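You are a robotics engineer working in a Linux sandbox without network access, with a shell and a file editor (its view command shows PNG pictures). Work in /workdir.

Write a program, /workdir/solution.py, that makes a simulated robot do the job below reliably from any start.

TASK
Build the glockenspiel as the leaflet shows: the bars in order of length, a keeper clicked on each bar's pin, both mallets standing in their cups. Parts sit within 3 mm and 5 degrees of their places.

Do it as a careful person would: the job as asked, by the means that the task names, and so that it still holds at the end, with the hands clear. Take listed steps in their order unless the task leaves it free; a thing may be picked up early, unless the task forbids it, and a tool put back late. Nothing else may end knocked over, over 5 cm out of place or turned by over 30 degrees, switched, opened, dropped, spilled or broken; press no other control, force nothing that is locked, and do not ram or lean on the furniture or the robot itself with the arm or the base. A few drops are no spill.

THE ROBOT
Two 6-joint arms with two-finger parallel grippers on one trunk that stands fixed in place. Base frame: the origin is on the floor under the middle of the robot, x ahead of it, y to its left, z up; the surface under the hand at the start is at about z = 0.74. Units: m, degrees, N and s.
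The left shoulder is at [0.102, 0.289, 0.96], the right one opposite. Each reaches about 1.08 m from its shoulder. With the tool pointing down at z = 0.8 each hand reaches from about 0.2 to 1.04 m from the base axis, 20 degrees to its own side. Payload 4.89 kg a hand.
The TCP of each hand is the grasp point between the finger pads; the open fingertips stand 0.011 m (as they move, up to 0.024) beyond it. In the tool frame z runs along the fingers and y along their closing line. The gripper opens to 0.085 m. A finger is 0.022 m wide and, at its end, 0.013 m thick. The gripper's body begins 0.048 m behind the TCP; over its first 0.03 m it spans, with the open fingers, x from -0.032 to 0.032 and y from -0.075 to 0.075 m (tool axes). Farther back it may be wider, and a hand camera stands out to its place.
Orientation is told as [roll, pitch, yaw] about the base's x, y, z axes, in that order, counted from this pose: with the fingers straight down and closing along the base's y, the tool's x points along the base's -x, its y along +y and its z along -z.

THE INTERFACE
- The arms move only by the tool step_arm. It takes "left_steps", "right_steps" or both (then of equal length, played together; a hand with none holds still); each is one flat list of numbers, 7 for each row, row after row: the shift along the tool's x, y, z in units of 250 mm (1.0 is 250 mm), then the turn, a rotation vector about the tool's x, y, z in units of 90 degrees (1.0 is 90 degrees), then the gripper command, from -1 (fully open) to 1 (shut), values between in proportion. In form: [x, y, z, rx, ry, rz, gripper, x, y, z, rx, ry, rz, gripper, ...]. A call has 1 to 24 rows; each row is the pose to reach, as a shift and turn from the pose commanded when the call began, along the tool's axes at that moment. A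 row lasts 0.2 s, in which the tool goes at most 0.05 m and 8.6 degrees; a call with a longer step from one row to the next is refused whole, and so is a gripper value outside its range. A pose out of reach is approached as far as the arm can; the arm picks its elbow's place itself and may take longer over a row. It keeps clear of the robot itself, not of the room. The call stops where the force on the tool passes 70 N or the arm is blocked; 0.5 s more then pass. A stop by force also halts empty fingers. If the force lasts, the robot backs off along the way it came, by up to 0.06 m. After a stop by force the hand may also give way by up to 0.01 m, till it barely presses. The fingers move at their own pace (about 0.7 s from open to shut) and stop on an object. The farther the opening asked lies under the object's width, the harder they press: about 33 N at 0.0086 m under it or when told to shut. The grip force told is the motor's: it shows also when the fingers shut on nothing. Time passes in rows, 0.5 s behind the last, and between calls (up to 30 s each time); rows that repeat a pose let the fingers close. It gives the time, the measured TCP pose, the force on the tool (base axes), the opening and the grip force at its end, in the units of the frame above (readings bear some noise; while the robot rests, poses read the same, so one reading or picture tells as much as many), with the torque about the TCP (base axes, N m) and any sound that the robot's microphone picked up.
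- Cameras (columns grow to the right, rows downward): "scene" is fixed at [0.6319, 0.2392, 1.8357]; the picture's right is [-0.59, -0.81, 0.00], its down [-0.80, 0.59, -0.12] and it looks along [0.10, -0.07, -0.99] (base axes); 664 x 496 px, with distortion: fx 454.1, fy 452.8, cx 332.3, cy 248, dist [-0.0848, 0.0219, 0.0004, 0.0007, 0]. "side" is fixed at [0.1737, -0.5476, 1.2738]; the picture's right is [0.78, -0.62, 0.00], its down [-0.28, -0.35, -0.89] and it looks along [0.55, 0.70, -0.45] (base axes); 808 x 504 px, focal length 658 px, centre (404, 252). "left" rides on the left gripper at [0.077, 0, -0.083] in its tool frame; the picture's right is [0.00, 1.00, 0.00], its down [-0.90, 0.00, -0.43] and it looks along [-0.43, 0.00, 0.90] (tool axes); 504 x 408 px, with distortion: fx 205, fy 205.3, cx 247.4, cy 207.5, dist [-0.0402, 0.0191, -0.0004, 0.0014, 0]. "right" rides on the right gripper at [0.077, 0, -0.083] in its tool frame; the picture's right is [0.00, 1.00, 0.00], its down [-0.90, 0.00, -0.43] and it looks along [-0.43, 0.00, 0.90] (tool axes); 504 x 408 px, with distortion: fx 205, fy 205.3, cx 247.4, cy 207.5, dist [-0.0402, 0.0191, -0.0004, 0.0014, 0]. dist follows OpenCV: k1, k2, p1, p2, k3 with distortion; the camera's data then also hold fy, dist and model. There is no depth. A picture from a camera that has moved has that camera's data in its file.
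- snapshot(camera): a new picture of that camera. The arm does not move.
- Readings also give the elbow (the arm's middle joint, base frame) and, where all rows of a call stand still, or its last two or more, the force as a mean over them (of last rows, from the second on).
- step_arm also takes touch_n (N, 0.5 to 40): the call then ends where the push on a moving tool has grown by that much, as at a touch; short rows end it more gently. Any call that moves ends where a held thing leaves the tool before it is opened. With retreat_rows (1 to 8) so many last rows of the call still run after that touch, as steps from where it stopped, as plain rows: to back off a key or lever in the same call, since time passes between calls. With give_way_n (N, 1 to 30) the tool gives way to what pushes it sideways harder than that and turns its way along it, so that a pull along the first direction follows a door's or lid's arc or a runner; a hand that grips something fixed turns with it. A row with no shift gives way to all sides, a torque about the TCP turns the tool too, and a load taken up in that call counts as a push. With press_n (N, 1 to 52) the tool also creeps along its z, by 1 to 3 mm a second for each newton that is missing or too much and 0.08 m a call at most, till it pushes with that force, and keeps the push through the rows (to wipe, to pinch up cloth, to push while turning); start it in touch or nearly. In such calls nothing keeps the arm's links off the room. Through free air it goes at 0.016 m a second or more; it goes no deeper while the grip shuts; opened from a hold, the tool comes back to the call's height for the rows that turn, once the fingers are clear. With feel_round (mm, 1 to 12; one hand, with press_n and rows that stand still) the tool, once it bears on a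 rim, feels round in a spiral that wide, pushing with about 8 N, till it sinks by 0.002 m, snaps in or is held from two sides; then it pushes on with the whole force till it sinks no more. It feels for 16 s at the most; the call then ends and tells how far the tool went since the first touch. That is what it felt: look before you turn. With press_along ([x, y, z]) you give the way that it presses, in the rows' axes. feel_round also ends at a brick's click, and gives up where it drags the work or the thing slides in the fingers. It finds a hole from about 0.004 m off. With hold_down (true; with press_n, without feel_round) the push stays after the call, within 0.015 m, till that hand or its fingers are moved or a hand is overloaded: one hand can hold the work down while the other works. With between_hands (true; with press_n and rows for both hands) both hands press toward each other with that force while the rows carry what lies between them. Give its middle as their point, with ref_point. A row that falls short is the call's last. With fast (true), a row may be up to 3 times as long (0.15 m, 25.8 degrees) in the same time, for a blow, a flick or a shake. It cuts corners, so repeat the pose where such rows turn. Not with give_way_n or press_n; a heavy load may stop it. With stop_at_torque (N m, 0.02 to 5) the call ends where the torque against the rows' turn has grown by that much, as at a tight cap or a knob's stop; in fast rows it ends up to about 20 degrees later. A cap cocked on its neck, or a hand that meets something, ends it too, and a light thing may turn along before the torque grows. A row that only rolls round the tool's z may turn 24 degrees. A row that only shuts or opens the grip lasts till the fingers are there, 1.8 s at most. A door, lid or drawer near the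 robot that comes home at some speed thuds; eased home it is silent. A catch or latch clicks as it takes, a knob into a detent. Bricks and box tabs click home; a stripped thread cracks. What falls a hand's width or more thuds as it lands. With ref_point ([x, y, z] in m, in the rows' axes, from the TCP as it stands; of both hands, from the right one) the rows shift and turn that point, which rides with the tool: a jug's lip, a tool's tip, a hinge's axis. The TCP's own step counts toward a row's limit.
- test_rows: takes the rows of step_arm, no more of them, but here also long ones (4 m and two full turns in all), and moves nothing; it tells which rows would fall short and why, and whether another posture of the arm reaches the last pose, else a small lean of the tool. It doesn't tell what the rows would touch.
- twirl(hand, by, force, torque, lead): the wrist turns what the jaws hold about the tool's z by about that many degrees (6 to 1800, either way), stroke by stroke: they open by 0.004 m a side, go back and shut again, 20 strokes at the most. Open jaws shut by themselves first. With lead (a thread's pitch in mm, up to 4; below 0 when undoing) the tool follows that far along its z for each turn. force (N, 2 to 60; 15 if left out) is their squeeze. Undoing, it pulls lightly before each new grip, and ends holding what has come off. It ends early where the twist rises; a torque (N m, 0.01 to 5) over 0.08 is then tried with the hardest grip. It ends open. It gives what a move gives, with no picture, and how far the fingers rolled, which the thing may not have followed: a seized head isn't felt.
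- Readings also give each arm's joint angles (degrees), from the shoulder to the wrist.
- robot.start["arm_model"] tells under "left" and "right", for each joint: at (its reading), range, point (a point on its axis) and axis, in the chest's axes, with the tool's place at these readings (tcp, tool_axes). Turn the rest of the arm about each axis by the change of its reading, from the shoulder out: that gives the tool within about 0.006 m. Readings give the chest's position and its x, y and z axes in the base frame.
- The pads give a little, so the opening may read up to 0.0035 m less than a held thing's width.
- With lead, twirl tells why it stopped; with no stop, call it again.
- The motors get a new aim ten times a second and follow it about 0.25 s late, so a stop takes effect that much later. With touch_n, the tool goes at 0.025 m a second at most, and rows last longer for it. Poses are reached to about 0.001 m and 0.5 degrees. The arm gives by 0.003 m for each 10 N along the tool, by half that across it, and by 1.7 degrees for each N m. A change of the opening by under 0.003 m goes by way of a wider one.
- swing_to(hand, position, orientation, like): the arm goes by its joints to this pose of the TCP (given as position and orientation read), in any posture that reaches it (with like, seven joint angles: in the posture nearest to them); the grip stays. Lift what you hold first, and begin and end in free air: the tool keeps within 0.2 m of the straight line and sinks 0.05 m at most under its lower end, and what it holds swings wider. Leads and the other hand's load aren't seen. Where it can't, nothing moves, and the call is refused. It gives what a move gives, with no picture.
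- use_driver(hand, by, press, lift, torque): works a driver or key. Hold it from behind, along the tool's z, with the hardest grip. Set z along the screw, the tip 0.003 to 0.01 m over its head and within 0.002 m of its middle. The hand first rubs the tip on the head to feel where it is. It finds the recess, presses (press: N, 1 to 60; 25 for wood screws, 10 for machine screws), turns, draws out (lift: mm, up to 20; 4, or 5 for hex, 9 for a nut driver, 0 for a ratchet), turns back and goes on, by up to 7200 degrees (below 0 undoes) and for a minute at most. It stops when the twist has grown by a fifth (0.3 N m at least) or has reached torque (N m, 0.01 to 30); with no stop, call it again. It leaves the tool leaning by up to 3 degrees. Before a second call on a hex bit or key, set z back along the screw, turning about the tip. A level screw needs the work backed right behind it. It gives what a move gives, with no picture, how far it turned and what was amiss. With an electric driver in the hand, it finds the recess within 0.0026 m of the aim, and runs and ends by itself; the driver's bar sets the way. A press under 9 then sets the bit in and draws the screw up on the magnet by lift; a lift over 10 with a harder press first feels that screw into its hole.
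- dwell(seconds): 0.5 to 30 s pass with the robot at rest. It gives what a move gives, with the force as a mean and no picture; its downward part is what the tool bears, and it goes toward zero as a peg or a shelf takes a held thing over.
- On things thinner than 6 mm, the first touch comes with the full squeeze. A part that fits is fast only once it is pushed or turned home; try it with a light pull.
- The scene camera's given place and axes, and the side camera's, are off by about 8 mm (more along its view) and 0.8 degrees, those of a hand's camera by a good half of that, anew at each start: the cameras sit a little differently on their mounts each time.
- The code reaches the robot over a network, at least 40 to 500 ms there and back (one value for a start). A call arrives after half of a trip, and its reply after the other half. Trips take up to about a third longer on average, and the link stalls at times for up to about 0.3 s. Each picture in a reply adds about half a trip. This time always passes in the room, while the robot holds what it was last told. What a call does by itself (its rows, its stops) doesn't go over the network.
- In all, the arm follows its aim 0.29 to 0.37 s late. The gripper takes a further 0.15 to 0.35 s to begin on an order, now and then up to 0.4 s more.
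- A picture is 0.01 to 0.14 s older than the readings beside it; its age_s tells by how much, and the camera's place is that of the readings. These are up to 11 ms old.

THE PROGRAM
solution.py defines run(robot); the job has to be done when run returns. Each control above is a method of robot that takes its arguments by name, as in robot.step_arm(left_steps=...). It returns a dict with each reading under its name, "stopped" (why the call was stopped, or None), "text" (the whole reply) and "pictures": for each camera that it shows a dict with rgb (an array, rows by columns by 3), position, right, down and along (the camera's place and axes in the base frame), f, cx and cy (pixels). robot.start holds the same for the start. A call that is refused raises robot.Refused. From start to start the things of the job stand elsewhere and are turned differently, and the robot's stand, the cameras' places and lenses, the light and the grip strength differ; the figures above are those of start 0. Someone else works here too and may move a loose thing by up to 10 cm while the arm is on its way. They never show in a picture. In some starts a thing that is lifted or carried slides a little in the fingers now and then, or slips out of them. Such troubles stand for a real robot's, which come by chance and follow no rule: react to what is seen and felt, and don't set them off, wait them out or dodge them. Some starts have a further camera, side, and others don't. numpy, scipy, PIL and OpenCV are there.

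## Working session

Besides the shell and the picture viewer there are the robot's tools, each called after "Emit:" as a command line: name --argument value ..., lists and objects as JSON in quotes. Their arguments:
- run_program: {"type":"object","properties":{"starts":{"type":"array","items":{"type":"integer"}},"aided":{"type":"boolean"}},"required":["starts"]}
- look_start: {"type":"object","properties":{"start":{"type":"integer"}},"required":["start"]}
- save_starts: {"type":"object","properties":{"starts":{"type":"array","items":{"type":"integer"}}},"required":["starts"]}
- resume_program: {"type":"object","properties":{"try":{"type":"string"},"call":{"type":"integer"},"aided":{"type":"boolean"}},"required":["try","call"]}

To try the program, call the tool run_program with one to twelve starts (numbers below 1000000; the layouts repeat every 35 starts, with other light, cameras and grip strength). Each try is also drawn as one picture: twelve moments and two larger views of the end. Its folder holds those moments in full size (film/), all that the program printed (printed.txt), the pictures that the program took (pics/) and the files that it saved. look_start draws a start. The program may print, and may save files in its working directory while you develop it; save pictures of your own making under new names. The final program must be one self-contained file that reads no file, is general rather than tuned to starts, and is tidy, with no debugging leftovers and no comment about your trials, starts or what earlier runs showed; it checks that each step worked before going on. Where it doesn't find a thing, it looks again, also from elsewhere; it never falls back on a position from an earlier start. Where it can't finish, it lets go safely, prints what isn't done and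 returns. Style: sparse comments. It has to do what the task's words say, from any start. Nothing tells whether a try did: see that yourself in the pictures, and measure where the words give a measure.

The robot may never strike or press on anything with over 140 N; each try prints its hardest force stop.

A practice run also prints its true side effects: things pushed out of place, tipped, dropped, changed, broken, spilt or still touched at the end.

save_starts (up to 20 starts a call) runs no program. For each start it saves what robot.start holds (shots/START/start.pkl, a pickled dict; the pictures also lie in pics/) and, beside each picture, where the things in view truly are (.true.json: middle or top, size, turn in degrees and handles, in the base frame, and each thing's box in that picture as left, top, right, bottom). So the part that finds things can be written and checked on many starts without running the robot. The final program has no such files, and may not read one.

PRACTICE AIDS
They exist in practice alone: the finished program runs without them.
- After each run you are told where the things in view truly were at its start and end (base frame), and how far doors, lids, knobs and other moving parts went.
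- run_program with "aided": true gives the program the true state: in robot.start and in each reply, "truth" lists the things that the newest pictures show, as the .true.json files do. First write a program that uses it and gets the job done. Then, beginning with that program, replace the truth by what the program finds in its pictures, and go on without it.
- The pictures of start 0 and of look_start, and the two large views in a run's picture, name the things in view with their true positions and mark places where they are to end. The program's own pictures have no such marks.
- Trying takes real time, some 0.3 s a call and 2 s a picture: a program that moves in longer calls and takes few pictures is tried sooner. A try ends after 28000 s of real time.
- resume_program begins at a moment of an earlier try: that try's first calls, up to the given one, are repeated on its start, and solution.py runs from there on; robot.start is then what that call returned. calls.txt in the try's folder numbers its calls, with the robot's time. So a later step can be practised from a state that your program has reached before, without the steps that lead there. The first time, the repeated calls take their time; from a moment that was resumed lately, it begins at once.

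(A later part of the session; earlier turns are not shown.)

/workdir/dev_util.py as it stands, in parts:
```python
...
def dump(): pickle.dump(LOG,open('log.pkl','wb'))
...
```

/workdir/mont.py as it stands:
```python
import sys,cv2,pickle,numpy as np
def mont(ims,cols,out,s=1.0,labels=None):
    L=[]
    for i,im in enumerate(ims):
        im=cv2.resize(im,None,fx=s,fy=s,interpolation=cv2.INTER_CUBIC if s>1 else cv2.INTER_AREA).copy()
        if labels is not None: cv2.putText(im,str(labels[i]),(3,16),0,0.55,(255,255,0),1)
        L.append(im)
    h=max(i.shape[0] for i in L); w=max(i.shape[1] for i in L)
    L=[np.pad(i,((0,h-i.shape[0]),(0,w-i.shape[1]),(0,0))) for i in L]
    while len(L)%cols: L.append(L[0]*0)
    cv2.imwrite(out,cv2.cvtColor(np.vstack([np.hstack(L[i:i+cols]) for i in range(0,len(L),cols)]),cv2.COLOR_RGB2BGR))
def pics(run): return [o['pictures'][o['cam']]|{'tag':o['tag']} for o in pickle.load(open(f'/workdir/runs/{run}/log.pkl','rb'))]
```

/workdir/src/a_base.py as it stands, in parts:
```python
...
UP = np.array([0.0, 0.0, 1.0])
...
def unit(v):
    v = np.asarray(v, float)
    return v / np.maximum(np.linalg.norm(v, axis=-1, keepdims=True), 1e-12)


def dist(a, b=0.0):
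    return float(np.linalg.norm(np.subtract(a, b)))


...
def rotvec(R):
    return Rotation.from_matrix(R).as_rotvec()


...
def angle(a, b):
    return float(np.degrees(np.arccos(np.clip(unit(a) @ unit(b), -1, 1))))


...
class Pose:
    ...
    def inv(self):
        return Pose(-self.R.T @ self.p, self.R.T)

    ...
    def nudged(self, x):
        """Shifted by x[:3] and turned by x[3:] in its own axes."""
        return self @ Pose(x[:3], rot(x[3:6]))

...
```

Emit:
run_program --starts '[17]'

```text
start 17: the program ran to its end; ended at 155 s after 105 calls; force stops 0; side effects: none; picture: runs/006_start17/film.png
truly, at the start (base frame, m): glockenspiel frame middle [0.655, 0.171, 0.772], turned -90.0 degrees; red felt rail middle [0.78, 0.175, 0.767], turned -90.0 degrees; green felt rail middle [0.829, 0.195, 0.762], turned -96.0 degrees; red note bar middle [0.66, -0.179, 0.764], turned -90.0 degrees; orange note bar middle [0.66, -0.065, 0.764], turned -90.0 degrees; yellow note bar middle [0.66, -0.236, 0.764], turned -90.0 degrees; green note bar middle [0.66, -0.122, 0.764], turned -90.0 degrees; teal note bar middle [0.838, -0.122, 0.764], turned -90.0 degrees; blue note bar middle [0.838, -0.236, 0.764], turned -90.0 degrees; purple note bar middle [0.838, -0.065, 0.764], turned -90.0 degrees; white note bar middle [0.838, -0.179, 0.764], turned -90.0 degrees; mallet middle [0.741, -0.297, 0.767], turned -90.0 degrees; mallet middle [0.741, -0.347, 0.767], turned -90.0 degrees; bar keeper middle [0.938, 0.376, 0.746], turned 36.0 degrees; bar keeper middle [0.922, 0.231, 0.746], turned -158.0 degrees; bar keeper middle [0.743, 0.058, 0.758], turned -29.0 degrees
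truly, at the end (base frame, m): glockenspiel frame middle [0.655, 0.171, 0.772], turned -90.0 degrees; red felt rail middle [0.78, 0.175, 0.767], turned -90.0 degrees; green felt rail middle [0.829, 0.195, 0.762], turned -96.0 degrees; red note bar middle [0.66, -0.179, 0.764], turned -90.0 degrees; orange note bar middle [0.66, -0.065, 0.764], turned -90.0 degrees; yellow note bar middle [0.66, -0.236, 0.764], turned -90.0 degrees; green note bar middle [0.66, -0.122, 0.764], turned -90.0 degrees; teal note bar middle [0.838, -0.122, 0.764], turned -90.0 degrees; blue note bar middle [0.838, -0.236, 0.764], turned -90.0 degrees; purple note bar middle [0.838, -0.065, 0.764], turned -90.0 degrees; white note bar middle [0.838, -0.179, 0.764], turned -90.0 degrees; mallet middle [0.741, -0.297, 0.767], turned -90.0 degrees; mallet middle [0.741, -0.347, 0.767], turned -90.0 degrees; bar keeper middle [0.938, 0.376, 0.746], turned 36.0 degrees; bar keeper middle [0.922, 0.231, 0.746], turned -158.0 degrees; bar keeper middle [0.743, 0.058, 0.758], turned -29.0 degrees
bars True 0 0 0 [[-1.6, 0.8, 4.7]] 0.17 0.5
bars True 0 15 -15 [[1.6, 0.3, -1.9]] 0.34 0.5
bars True -70 0 0 [[0.5, -1.9, -0.4]] 0.17 0.5
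bars True -140 15 0 [[0.1, 1.2, 0.0]] 0.16 0.3
bars True 60 0 0 [[-1.1, -0.2, 0.4]] 0.17 0.2
bars True 0 -25 0 [[0.7, -0.6, -0.7]] 0.41 0.4
bars True 0 0 -25 [[-0.1, 0.0, 1.4]] 0.37 0.3
frame True 0 15 0 [[-2.0, 3.3, -0.2], [0.2, -0.9, 0.5], [0.4, -1.0, -0.5], [0.4, -1.0, -0.5]] 0.2 0.3
frame True 0 -30 0 [[1.1, 0.3, 2.0], [0.2, -0.4, -0.5], [0.2, -0.4, -0.6], [0.1, -0.5, -0.4]] 0.45 0.5
frame True -80 -25 0 [[1.1, 0.7, -0.1], [-1.1, -0.5, 0.0], [-0.3, 0.5, 0.0], [-0.5, 0.4, -0.1]] 0.29 0.2
frame True 70 0 0 [[-0.0, -0.3, -0.8], [0.1, -0.1, 0.2], [0.1, -0.1, 0.2], [-0.3, 0.3, 0.3]] 0.67 0.7
frame True 0 15 0 [[-0.5, -0.2, -2.0], [0.6, -0.8, 0.1], [0.1, 0.6, 1.3], [-0.7, -0.2, -0.0]] 0.1 0.1
frame True 0 -30 0 [[0.1, -0.6, 2.0], [0.9, -0.2, -0.7], [-0.3, 0.4, -0.0], [1.3, 0.2, -0.1]] 0.53 0.5
frame True -80 -25 0 [[-0.5, 0.1, -0.1], [-0.4, 0.2, -0.2], [0.3, -0.4, 1.0], [0.4, -0.5, -0.1]] 0.28 0.3
frame True 70 0 0 [[0.1, 1.0, -0.1], [-0.4, 0.2, -1.0], [-0.4, 0.1, 0.2], [-0.4, 0.1, 0.1]] 0.14 0.1
frame True 0 15 0 [[-1.6, -0.4, -0.1], [-0.1, -0.3, 0.2], [1.5, 0.0, -0.9], [-1.9, -0.2, 0.1]] 0.27 0.4
rail True 0 10 0 [[0.8, 0.5, 0.9]] 0.3 1.0
rail True 0 -25 0 [[0.4, -0.5, -1.3]] 0.11 0.2
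rail True 0 10 0 [[-2.6, -1.3, -1.0]] 0.18 0.6
rail True 0 -25 0 [[3.0, 0.9, 2.9]] 0.22 0.8
rail True 0 10 0 [[-0.9, -0.5, -0.7]] 0.3 0.2
rail True 0 -25 0 [[0.3, -1.0, -1.0]] 0.21 0.2
rail True -80 0 0 [[0.2, -0.5, -1.4]] 0.14 0.2
keeper True 0 0 0 [[-0.7, 1.7, 3.0]] 0.42 0.5
bars True 0 0 0 [[-2.3, -1.7, -0.5]] 0.22 0.5
bars True 0 20 0 [[2.4, 5.7, 1.1]] 0.22 1.3
bars True -70 0 0 [[0.2, -4.9, -1.9]] 0.14 0.5
bars True 140 15 0 [[0.4, -0.3, -0.5]] 0.22 0.2
bars True 60 10 0 [[-1.2, 0.1, -1.1]] 0.16 0.4
bars True 0 -25 0 [[0.2, 0.4, 1.2]] 0.29 0.3
bars True 0 0 25 [[0.1, 1.6, -0.3]] 0.3 0.3
mallet True 0 10 0 [[-0.0, -1.7, 1.6]] 0.35 0.2
mallet True 90 10 0 [[-2.1, 0.9, 1.3]] 0.36 0.3
mallet True 90 -30 0 [[1.8, 0.2, -2.4]] 0.41 0.4
mallet True 0 -25 0 [[-0.0, -0.2, 0.7]] 0.3 0.2
```

```bash
cd /workdir; python3 - <<'E'
from mont import *
P=pics('006_start17')
print([(i,p['tag']) for i,p in enumerate(P)])
mont([P[i]['rgb'][:330] for i in (7,8,9,10,12,13,17,19,22,23,32,33)],3,'my/a.png',1.33,(7,8,9,10,12,13,17,19,22,23,32,33))
E
```

```text
[(0, 'bars'), (1, 'bars'), (2, 'bars'), (3, 'bars'), (4, 'bars'), (5, 'bars'), (6, 'bars'), (7, 'frame'), (8, 'frame'), (9, 'frame'), (10, 'frame'), (11, 'frame'), (12, 'frame'), (13, 'frame'), (14, 'frame'), (15, 'frame'), (16, 'rail'), (17, 'rail'), (18, 'rail'), (19, 'rail'), (20, 'rail'), (21, 'rail'), (22, 'rail'), (23, 'keeper'), (24, 'bars'), (25, 'bars'), (26, 'bars'), (27, 'bars'), (28, 'bars'), (29, 'bars'), (30, 'bars'), (31, 'mallet'), (32, 'mallet'), (33, 'mallet'), (34, 'mallet')]
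```

View /workdir/my/a.png

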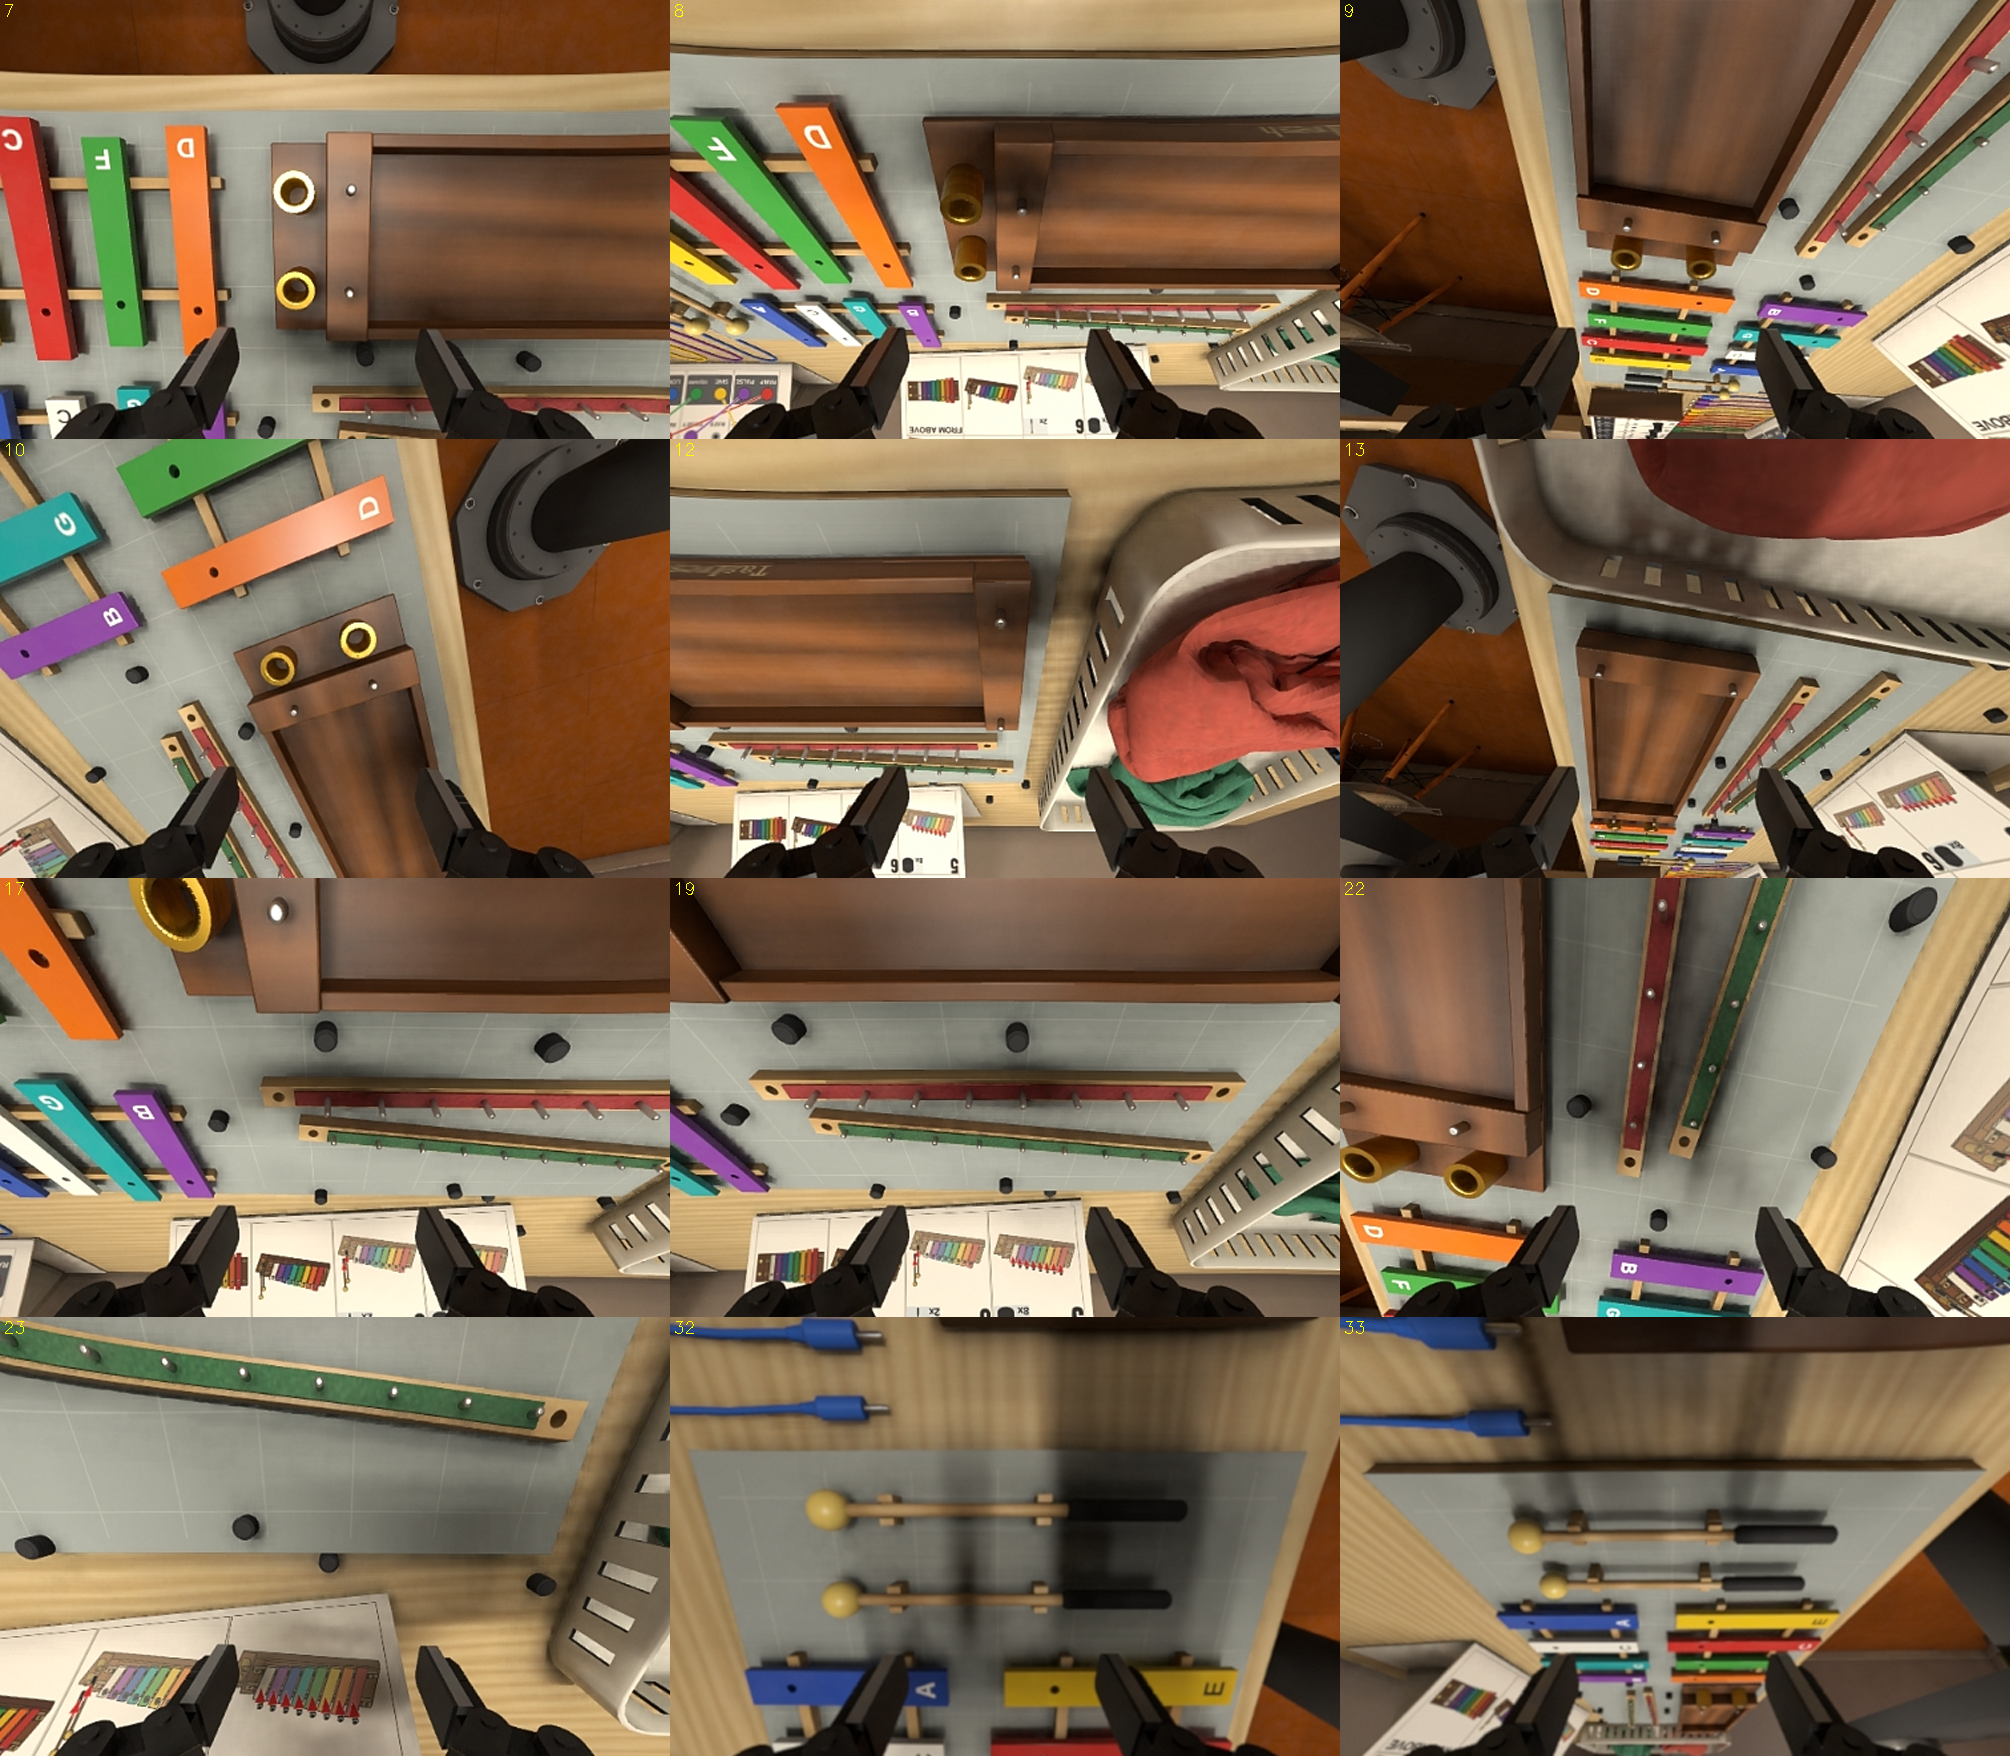

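```bash
cd /workdir; python3 - <<'E'
from mont import *
P=pics('006_start17'); Q=pics('004_start0')
z=lambda im,x,y:cv2.resize(im[y:y+70,x:x+100],None,fx=6,fy=6,interpolation=cv2.INTER_NEAREST)
mont([z(P[7]['rgb'],130,190),z(P[7]['rgb'],195,110),z(P[17]['rgb'],185,100),z(P[23]['rgb'],165,130),z(Q[4]['rgb'],180,110),z(P[32]['rgb'],270,110)],3,'my/a.png')
E
```

```text
(no output)
```

View /workdir/my/a.png

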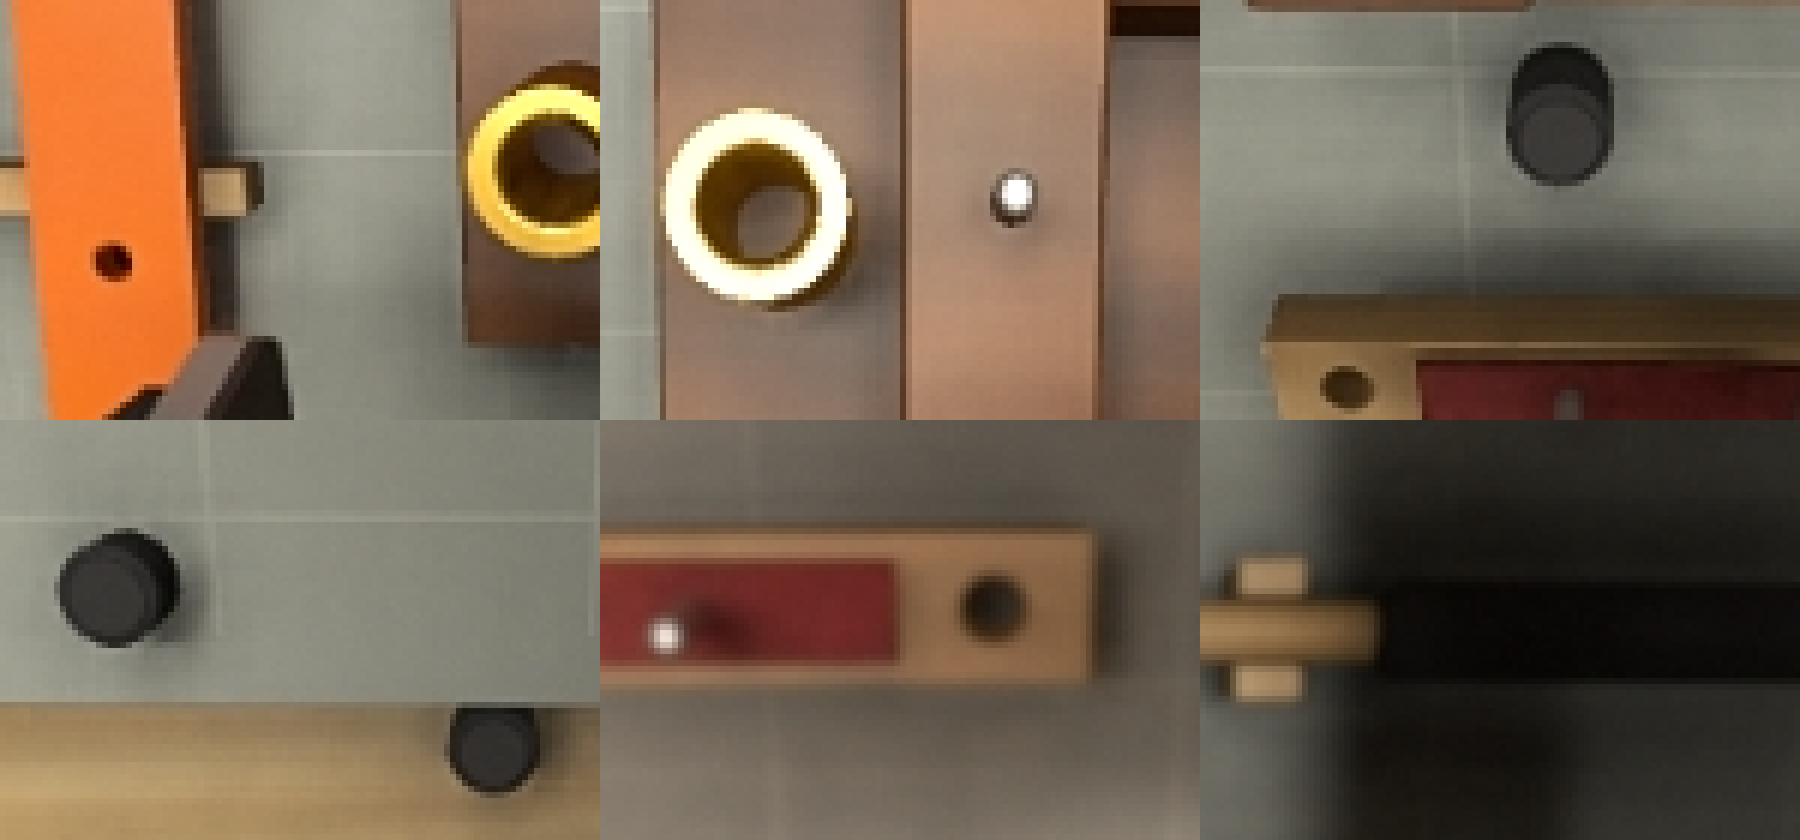

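```bash
cd /workdir; cat > src/c_view.py <<'E'
# ---------------------------------------------------------------- pictures

class View:
    """One picture; `mount` corrects the camera's given pose."""

    def __init__(self, picture, mount=Pose()):
        self.rgb = np.asarray(picture["rgb"], np.float32)
        axes = np.column_stack([picture["right"], picture["down"], picture["along"]])
        self.given = Pose(picture["position"], Rotation.from_matrix(axes).as_matrix())
        self.mount = mount
        self.focal = np.array([picture["f"], picture.get("fy", picture["f"])], float)
        self.centre = np.array([picture["cx"], picture["cy"]], float)
        self.lens = np.array(picture.get("dist", np.zeros(5)), float)
        self.size = np.array(self.rgb.shape[1::-1])
        self.blind = np.zeros(self.rgb.shape[:2], np.uint8)
        self.tool = None

    @property
    def pose(self):
        return self.given @ self.mount

    def pixels(self, local):
        z = np.maximum(local[..., 2], 1e-4)
        x, y = np.clip(local[..., 0] / z, -2, 2), np.clip(local[..., 1] / z, -2, 2)
        k1, k2, p1, p2, k3 = self.lens
        r2 = x * x + y * y
        g = 1 + r2 * (k1 + r2 * (k2 + r2 * k3))
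        bent = [x * g + 2 * p1 * x * y + p2 * (r2 + 2 * x * x), y * g + p1 * (r2 + 2 * y * y) + 2 * p2 * x * y]
        return np.stack(bent, -1) * self.focal + self.centre

    def project(self, points):
        return self.pixels(self.pose.inv()(points))

    def rays(self, pixels):
        K = np.array([[self.focal[0], 0, self.centre[0]], [0, self.focal[1], self.centre[1]], [0, 0, 1]])
        xy = cv2.undistortPoints(np.array(pixels, float).reshape(-1, 1, 2), K, self.lens)[:, 0]
        return unit(np.c_[xy, np.ones(len(xy))] @ self.pose.R.T)

    def on_plane(self, pixels, z):
        rays, eye = self.rays(pixels), self.pose.p
        return eye + rays * ((z - eye[2]) / np.minimum(rays[:, 2], -1e-3))[:, None]

    def colours(self, pixels, image=None):
        image = self.rgb if image is None else image
        xy = np.asarray(pixels, np.float32).reshape(-1, 2)
        padded = np.resize(xy, (len(xy) // 512 + 1, 512, 2))
        out = cv2.remap(image, padded, None, cv2.INTER_LINEAR, borderMode=cv2.BORDER_REPLICATE)
        return out.reshape(-1, *image.shape[2:])[:len(xy)].reshape(np.shape(pixels)[:-1] + image.shape[2:])

    def shows(self, pixels, margin=3):
        inside = ((pixels > margin) & (pixels < self.size - 1 - margin)).all(-1)
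        i = np.clip(np.round(pixels), 0, self.size - 1).astype(int)
        return inside & (self.blind[i[..., 1], i[..., 0]] == 0)


E
cat > dv.py <<'E'
import pickle,sys
for f in ('a_base','b_arm','c_view'): exec(open(f'/workdir/src/{f}.py').read())
from mont import mont
def load(run): return pickle.load(open(f'/workdir/runs/{run}/log.pkl','rb'))
def orth(v,O,ex,ey,nx,ny,res):
    a,b=np.meshgrid((np.arange(nx)-nx//2)*res,(np.arange(ny)-ny//2)*res)
    P=np.array(O)+a[...,None]*np.array(ex)+b[...,None]*np.array(ey)
    uv=v.project(P).astype(np.float32)
    return np.clip(cv2.remap(v.rgb,uv,None,cv2.INTER_CUBIC),0,255).astype(np.uint8)
E
cat > cal0.py <<'E'
from dv import *
L=load('006_start17')
bars={'red':(0.66,-0.179,0.17),'orange':(0.66,-0.065,0.16),'yellow':(0.66,-0.236,0.152),'green':(0.66,-0.122,0.147),'teal':(0.838,-0.122,0.139),'blue':(0.838,-0.236,0.131),'purple':(0.838,-0.065,0.124),'white':(0.838,-0.179,0.12)}
H0=np.array([[x+0.276*l,y,0.767] for x,y,l in bars.values()])
def hole(v,P,rad):
    res=0.00025
    c=P.copy()
    if not v.shows(v.project(c[None]),12)[0]: return None
    u=v.project(c[None])[0]
    if u[1]>235 and abs(u[0]-250)>55 or u[1]>340: return None
    if dist(c,v.pose.p)>0.3 or angle(v.pose.p-c,UP)>50: return None
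    n=int(2*rad/res)+41
    o=orth(v,c,[1,0,0],[0,1,0],n,n,res).astype(np.float32).max(2)
    g=cv2.GaussianBlur(o,(0,0),5)-cv2.GaussianBlur(o,(0,0),16)
    g[:20]=0;g[-20:]=0;g[:,:20]=0;g[:,-20:]=0
    j,i=np.unravel_index(g.argmin(),g.shape)
    c=c+np.array([i-n//2,j-n//2,0])*res
    for it in range(3):
        th=np.linspace(0,2*np.pi,32,endpoint=False); D=np.c_[np.cos(th),np.sin(th),0*th]; r=np.arange(0.001,0.0055,0.0001)
        pr=v.colours(v.project(c+D[:,None]*r[None,:,None])).max(2)
        lo=pr[:,:8].min(); hi=np.median(pr[:,-5:])
        if hi<1.6*lo+8: return None
        g=np.gradient(cv2.GaussianBlur(pr,(0,1),3),axis=1); g=np.maximum(g-0.5*g.max(1,keepdims=True),0)
        rr=(g*r).sum(1)/g.sum(1)
        s,*_=np.linalg.lstsq(np.c_[D[:,:2],np.ones(32)],rr,rcond=None)
        c=c+[s[0],s[1],0]
    if np.std(rr-np.c_[D[:,:2],np.ones(32)]@s)>0.0002: return None
    return v.project(c[None])[0],s[2]
M={}
for cam in ('left','right'):
    V=[View(o['pictures'][cam]) for o in L if o['cam']==cam]
    x=np.r_[np.zeros(6),H0.ravel()]
    for rad in (0.011,0.005,0.003):
        obs=[]
        for i,v in enumerate(V):
            v.mount=Pose().nudged(x)
            for k in range(8):
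                h=hole(v,x[6:].reshape(8,3)[k],rad)
                if h: obs.append((i,k,*h))
        def f(x):
            m=Pose().nudged(x); H=x[6:].reshape(8,3)
            return np.r_[np.concatenate([V[i].pixels((V[i].given@m).inv()(H[k]))-u for i,k,u,_ in obs]),(H-H0).ravel()*10]
        r=least_squares(f,x,loss='soft_l1',f_scale=0.3,x_scale=0.001); x=r.x
    e=r.fun[:-24].reshape(-1,2)
    print(cam,len(obs),'mount',(x[:3]*1e3).round(2),np.degrees(x[3:6]).round(3),'rms',e.std(),'r',np.median([o[3] for o in obs]))
    print((x[6:].reshape(8,3)*1e3).round(1).tolist())
    print([(i,np.round(e[[o[0]==i for o in obs]].mean(0),1).tolist()) for i in sorted({o[0] for o in obs})])
    M[cam]=x[:6]
    T=[(Pose(*o['tool'][:2]).inv()@View(o['pictures'][cam]).given) for o in L if o['cam']==cam]
    print(np.mean([t.p for t in T],0),np.std([t.p for t in T],0),np.degrees(np.mean([rotvec(t.R) for t in T],0)),np.degrees(np.std([rotvec(t.R) for t in T],0)))
pickle.dump(M,open('my/M17.pkl','wb'))
E
python3 cal0.py
```

```text
left 32 mount [  1.3   -0.29 -14.38] [ 0.929 -0.127 -0.277] rms 0.13703400377996156 r 0.003023512590604791
[[707.2, -180.2, 766.3], [705.6, -66.2, 766.2], [703.3, -237.2, 766.3], [701.4, -123.2, 766.3], [877.0, -123.4, 767.7], [874.2, -236.0, 767.0], [872.8, -66.1, 767.8], [871.1, -179.0, 767.0]]
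[(0, [0.1, 0.2]), (1, [-0.1, -0.2]), (2, [-0.1, -0.0]), (3, [0.0, 0.1]), (4, [-0.1, 0.0]), (5, [-0.1, 0.1]), (6, [0.2, 0.1]), (7, [0.2, 0.0]), (10, [-0.1, -0.0]), (16, [-0.4, -0.1]), (17, [0.3, -0.2])]
[ 0.07501722 -0.00056857 -0.07964397] [0.00042176 0.00064583 0.0003042 ] [-19.96616796 -19.98454302  88.35279977] [0.03115221 0.04110254 0.02838718]
right 44 mount [-1.01 -4.32 -3.7 ] [0.319 0.097 0.209] rms 0.08845473415056954 r 0.002724088801807802
[[707.3, -180.0, 767.3], [705.5, -66.1, 767.3], [703.3, -237.0, 767.3], [701.5, -123.0, 767.1], [877.4, -123.2, 767.5], [874.9, -236.8, 767.9], [873.3, -66.2, 767.7], [871.6, -180.3, 767.0]]
[(0, [0.0, 0.1]), (1, [-0.0, 0.0]), (2, [0.0, -0.1]), (3, [-0.0, 0.0]), (4, [0.0, -0.1]), (5, [-0.1, -0.1]), (6, [0.1, 0.1]), (7, [-0.0, 0.1]), (8, [0.1, 0.2]), (10, [-0.1, -0.1])]
[ 0.07668497 -0.00045894 -0.08361506] [0.00067458 0.00041097 0.00029436] [-19.97764779 -19.96763896  88.35969464] [0.03289002 0.02760576 0.03620537]
```

```bash
cd /workdir; sed -i 's/(H-H0).ravel()\*10/((H-H0)*[10,10,3000]).ravel()/' cal0.py; python3 cal0.py | grep mount; cat > t.py <<'E'
from dv import *
L=load('006_start17'); M=pickle.load(open('my/M17.pkl','rb'))
V=[View(o['pictures'][o['cam']],Pose().nudged(M[o['cam']])) for o in L]
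def og(i,O,ex,ey,nx=660,ny=400,res=0.00025):
    im=orth(V[i],O,ex,ey,nx,ny,res); im=(255*(im/255.)**0.75).astype(np.uint8)
    for k in range(-20,21):
        x=int(nx//2+k*0.01/res); y=int(ny//2+k*0.01/res)
        for kk in range(-20,21):
            cv2.circle(im,(x,int(ny//2+kk*0.01/res)),1,(0,255,255),-1)
        if k%2==0:
            cv2.putText(im,'%d'%round((np.array(O)@np.abs(ex)+k*0.01*sum(ex))*1e3),(x-14,ny-4),0,0.45,(255,255,255),1); cv2.putText(im,'%d'%round((np.array(O)@np.abs(ey)+k*0.01*sum(ey))*1e3),(nx-34,y+4),0,0.45,(255,255,255),1)
    return im
X,Y,Z=np.eye(3)
ims=[og(7,[0.655,0.03,0.782],X,Y),og(10,[0.655,0.03,0.782],X,Y),og(14,[0.655,0.33,0.782],X,Y),
 og(17,[0.721,0.04,0.77],-Y,-Z),og(9,[0.655,0.052,0.77],X,-Z),og(13,[0.655,0.352,0.77],X,-Z),
 og(16,[0.79,0.08,0.764],Y,X),og(17,[0.78,0.08,0.77],Y,-Z),og(32,[0.74,-0.32,0.767],X,Y,res=0.00035)]
mont(ims,3,'my/a.png',1,[7,10,14,17,9,13,16,17,32])
E
python3 t.py
```

```text
left 31 mount [  1.2    0.07 -14.83] [ 0.961 -0.123 -0.245] rms 0.19582647618766552 r 0.003015772986738907
right 44 mount [-1.04 -4.48 -3.47] [0.301 0.1   0.206] rms 0.10031009220139303 r 0.0027284164659093298
```

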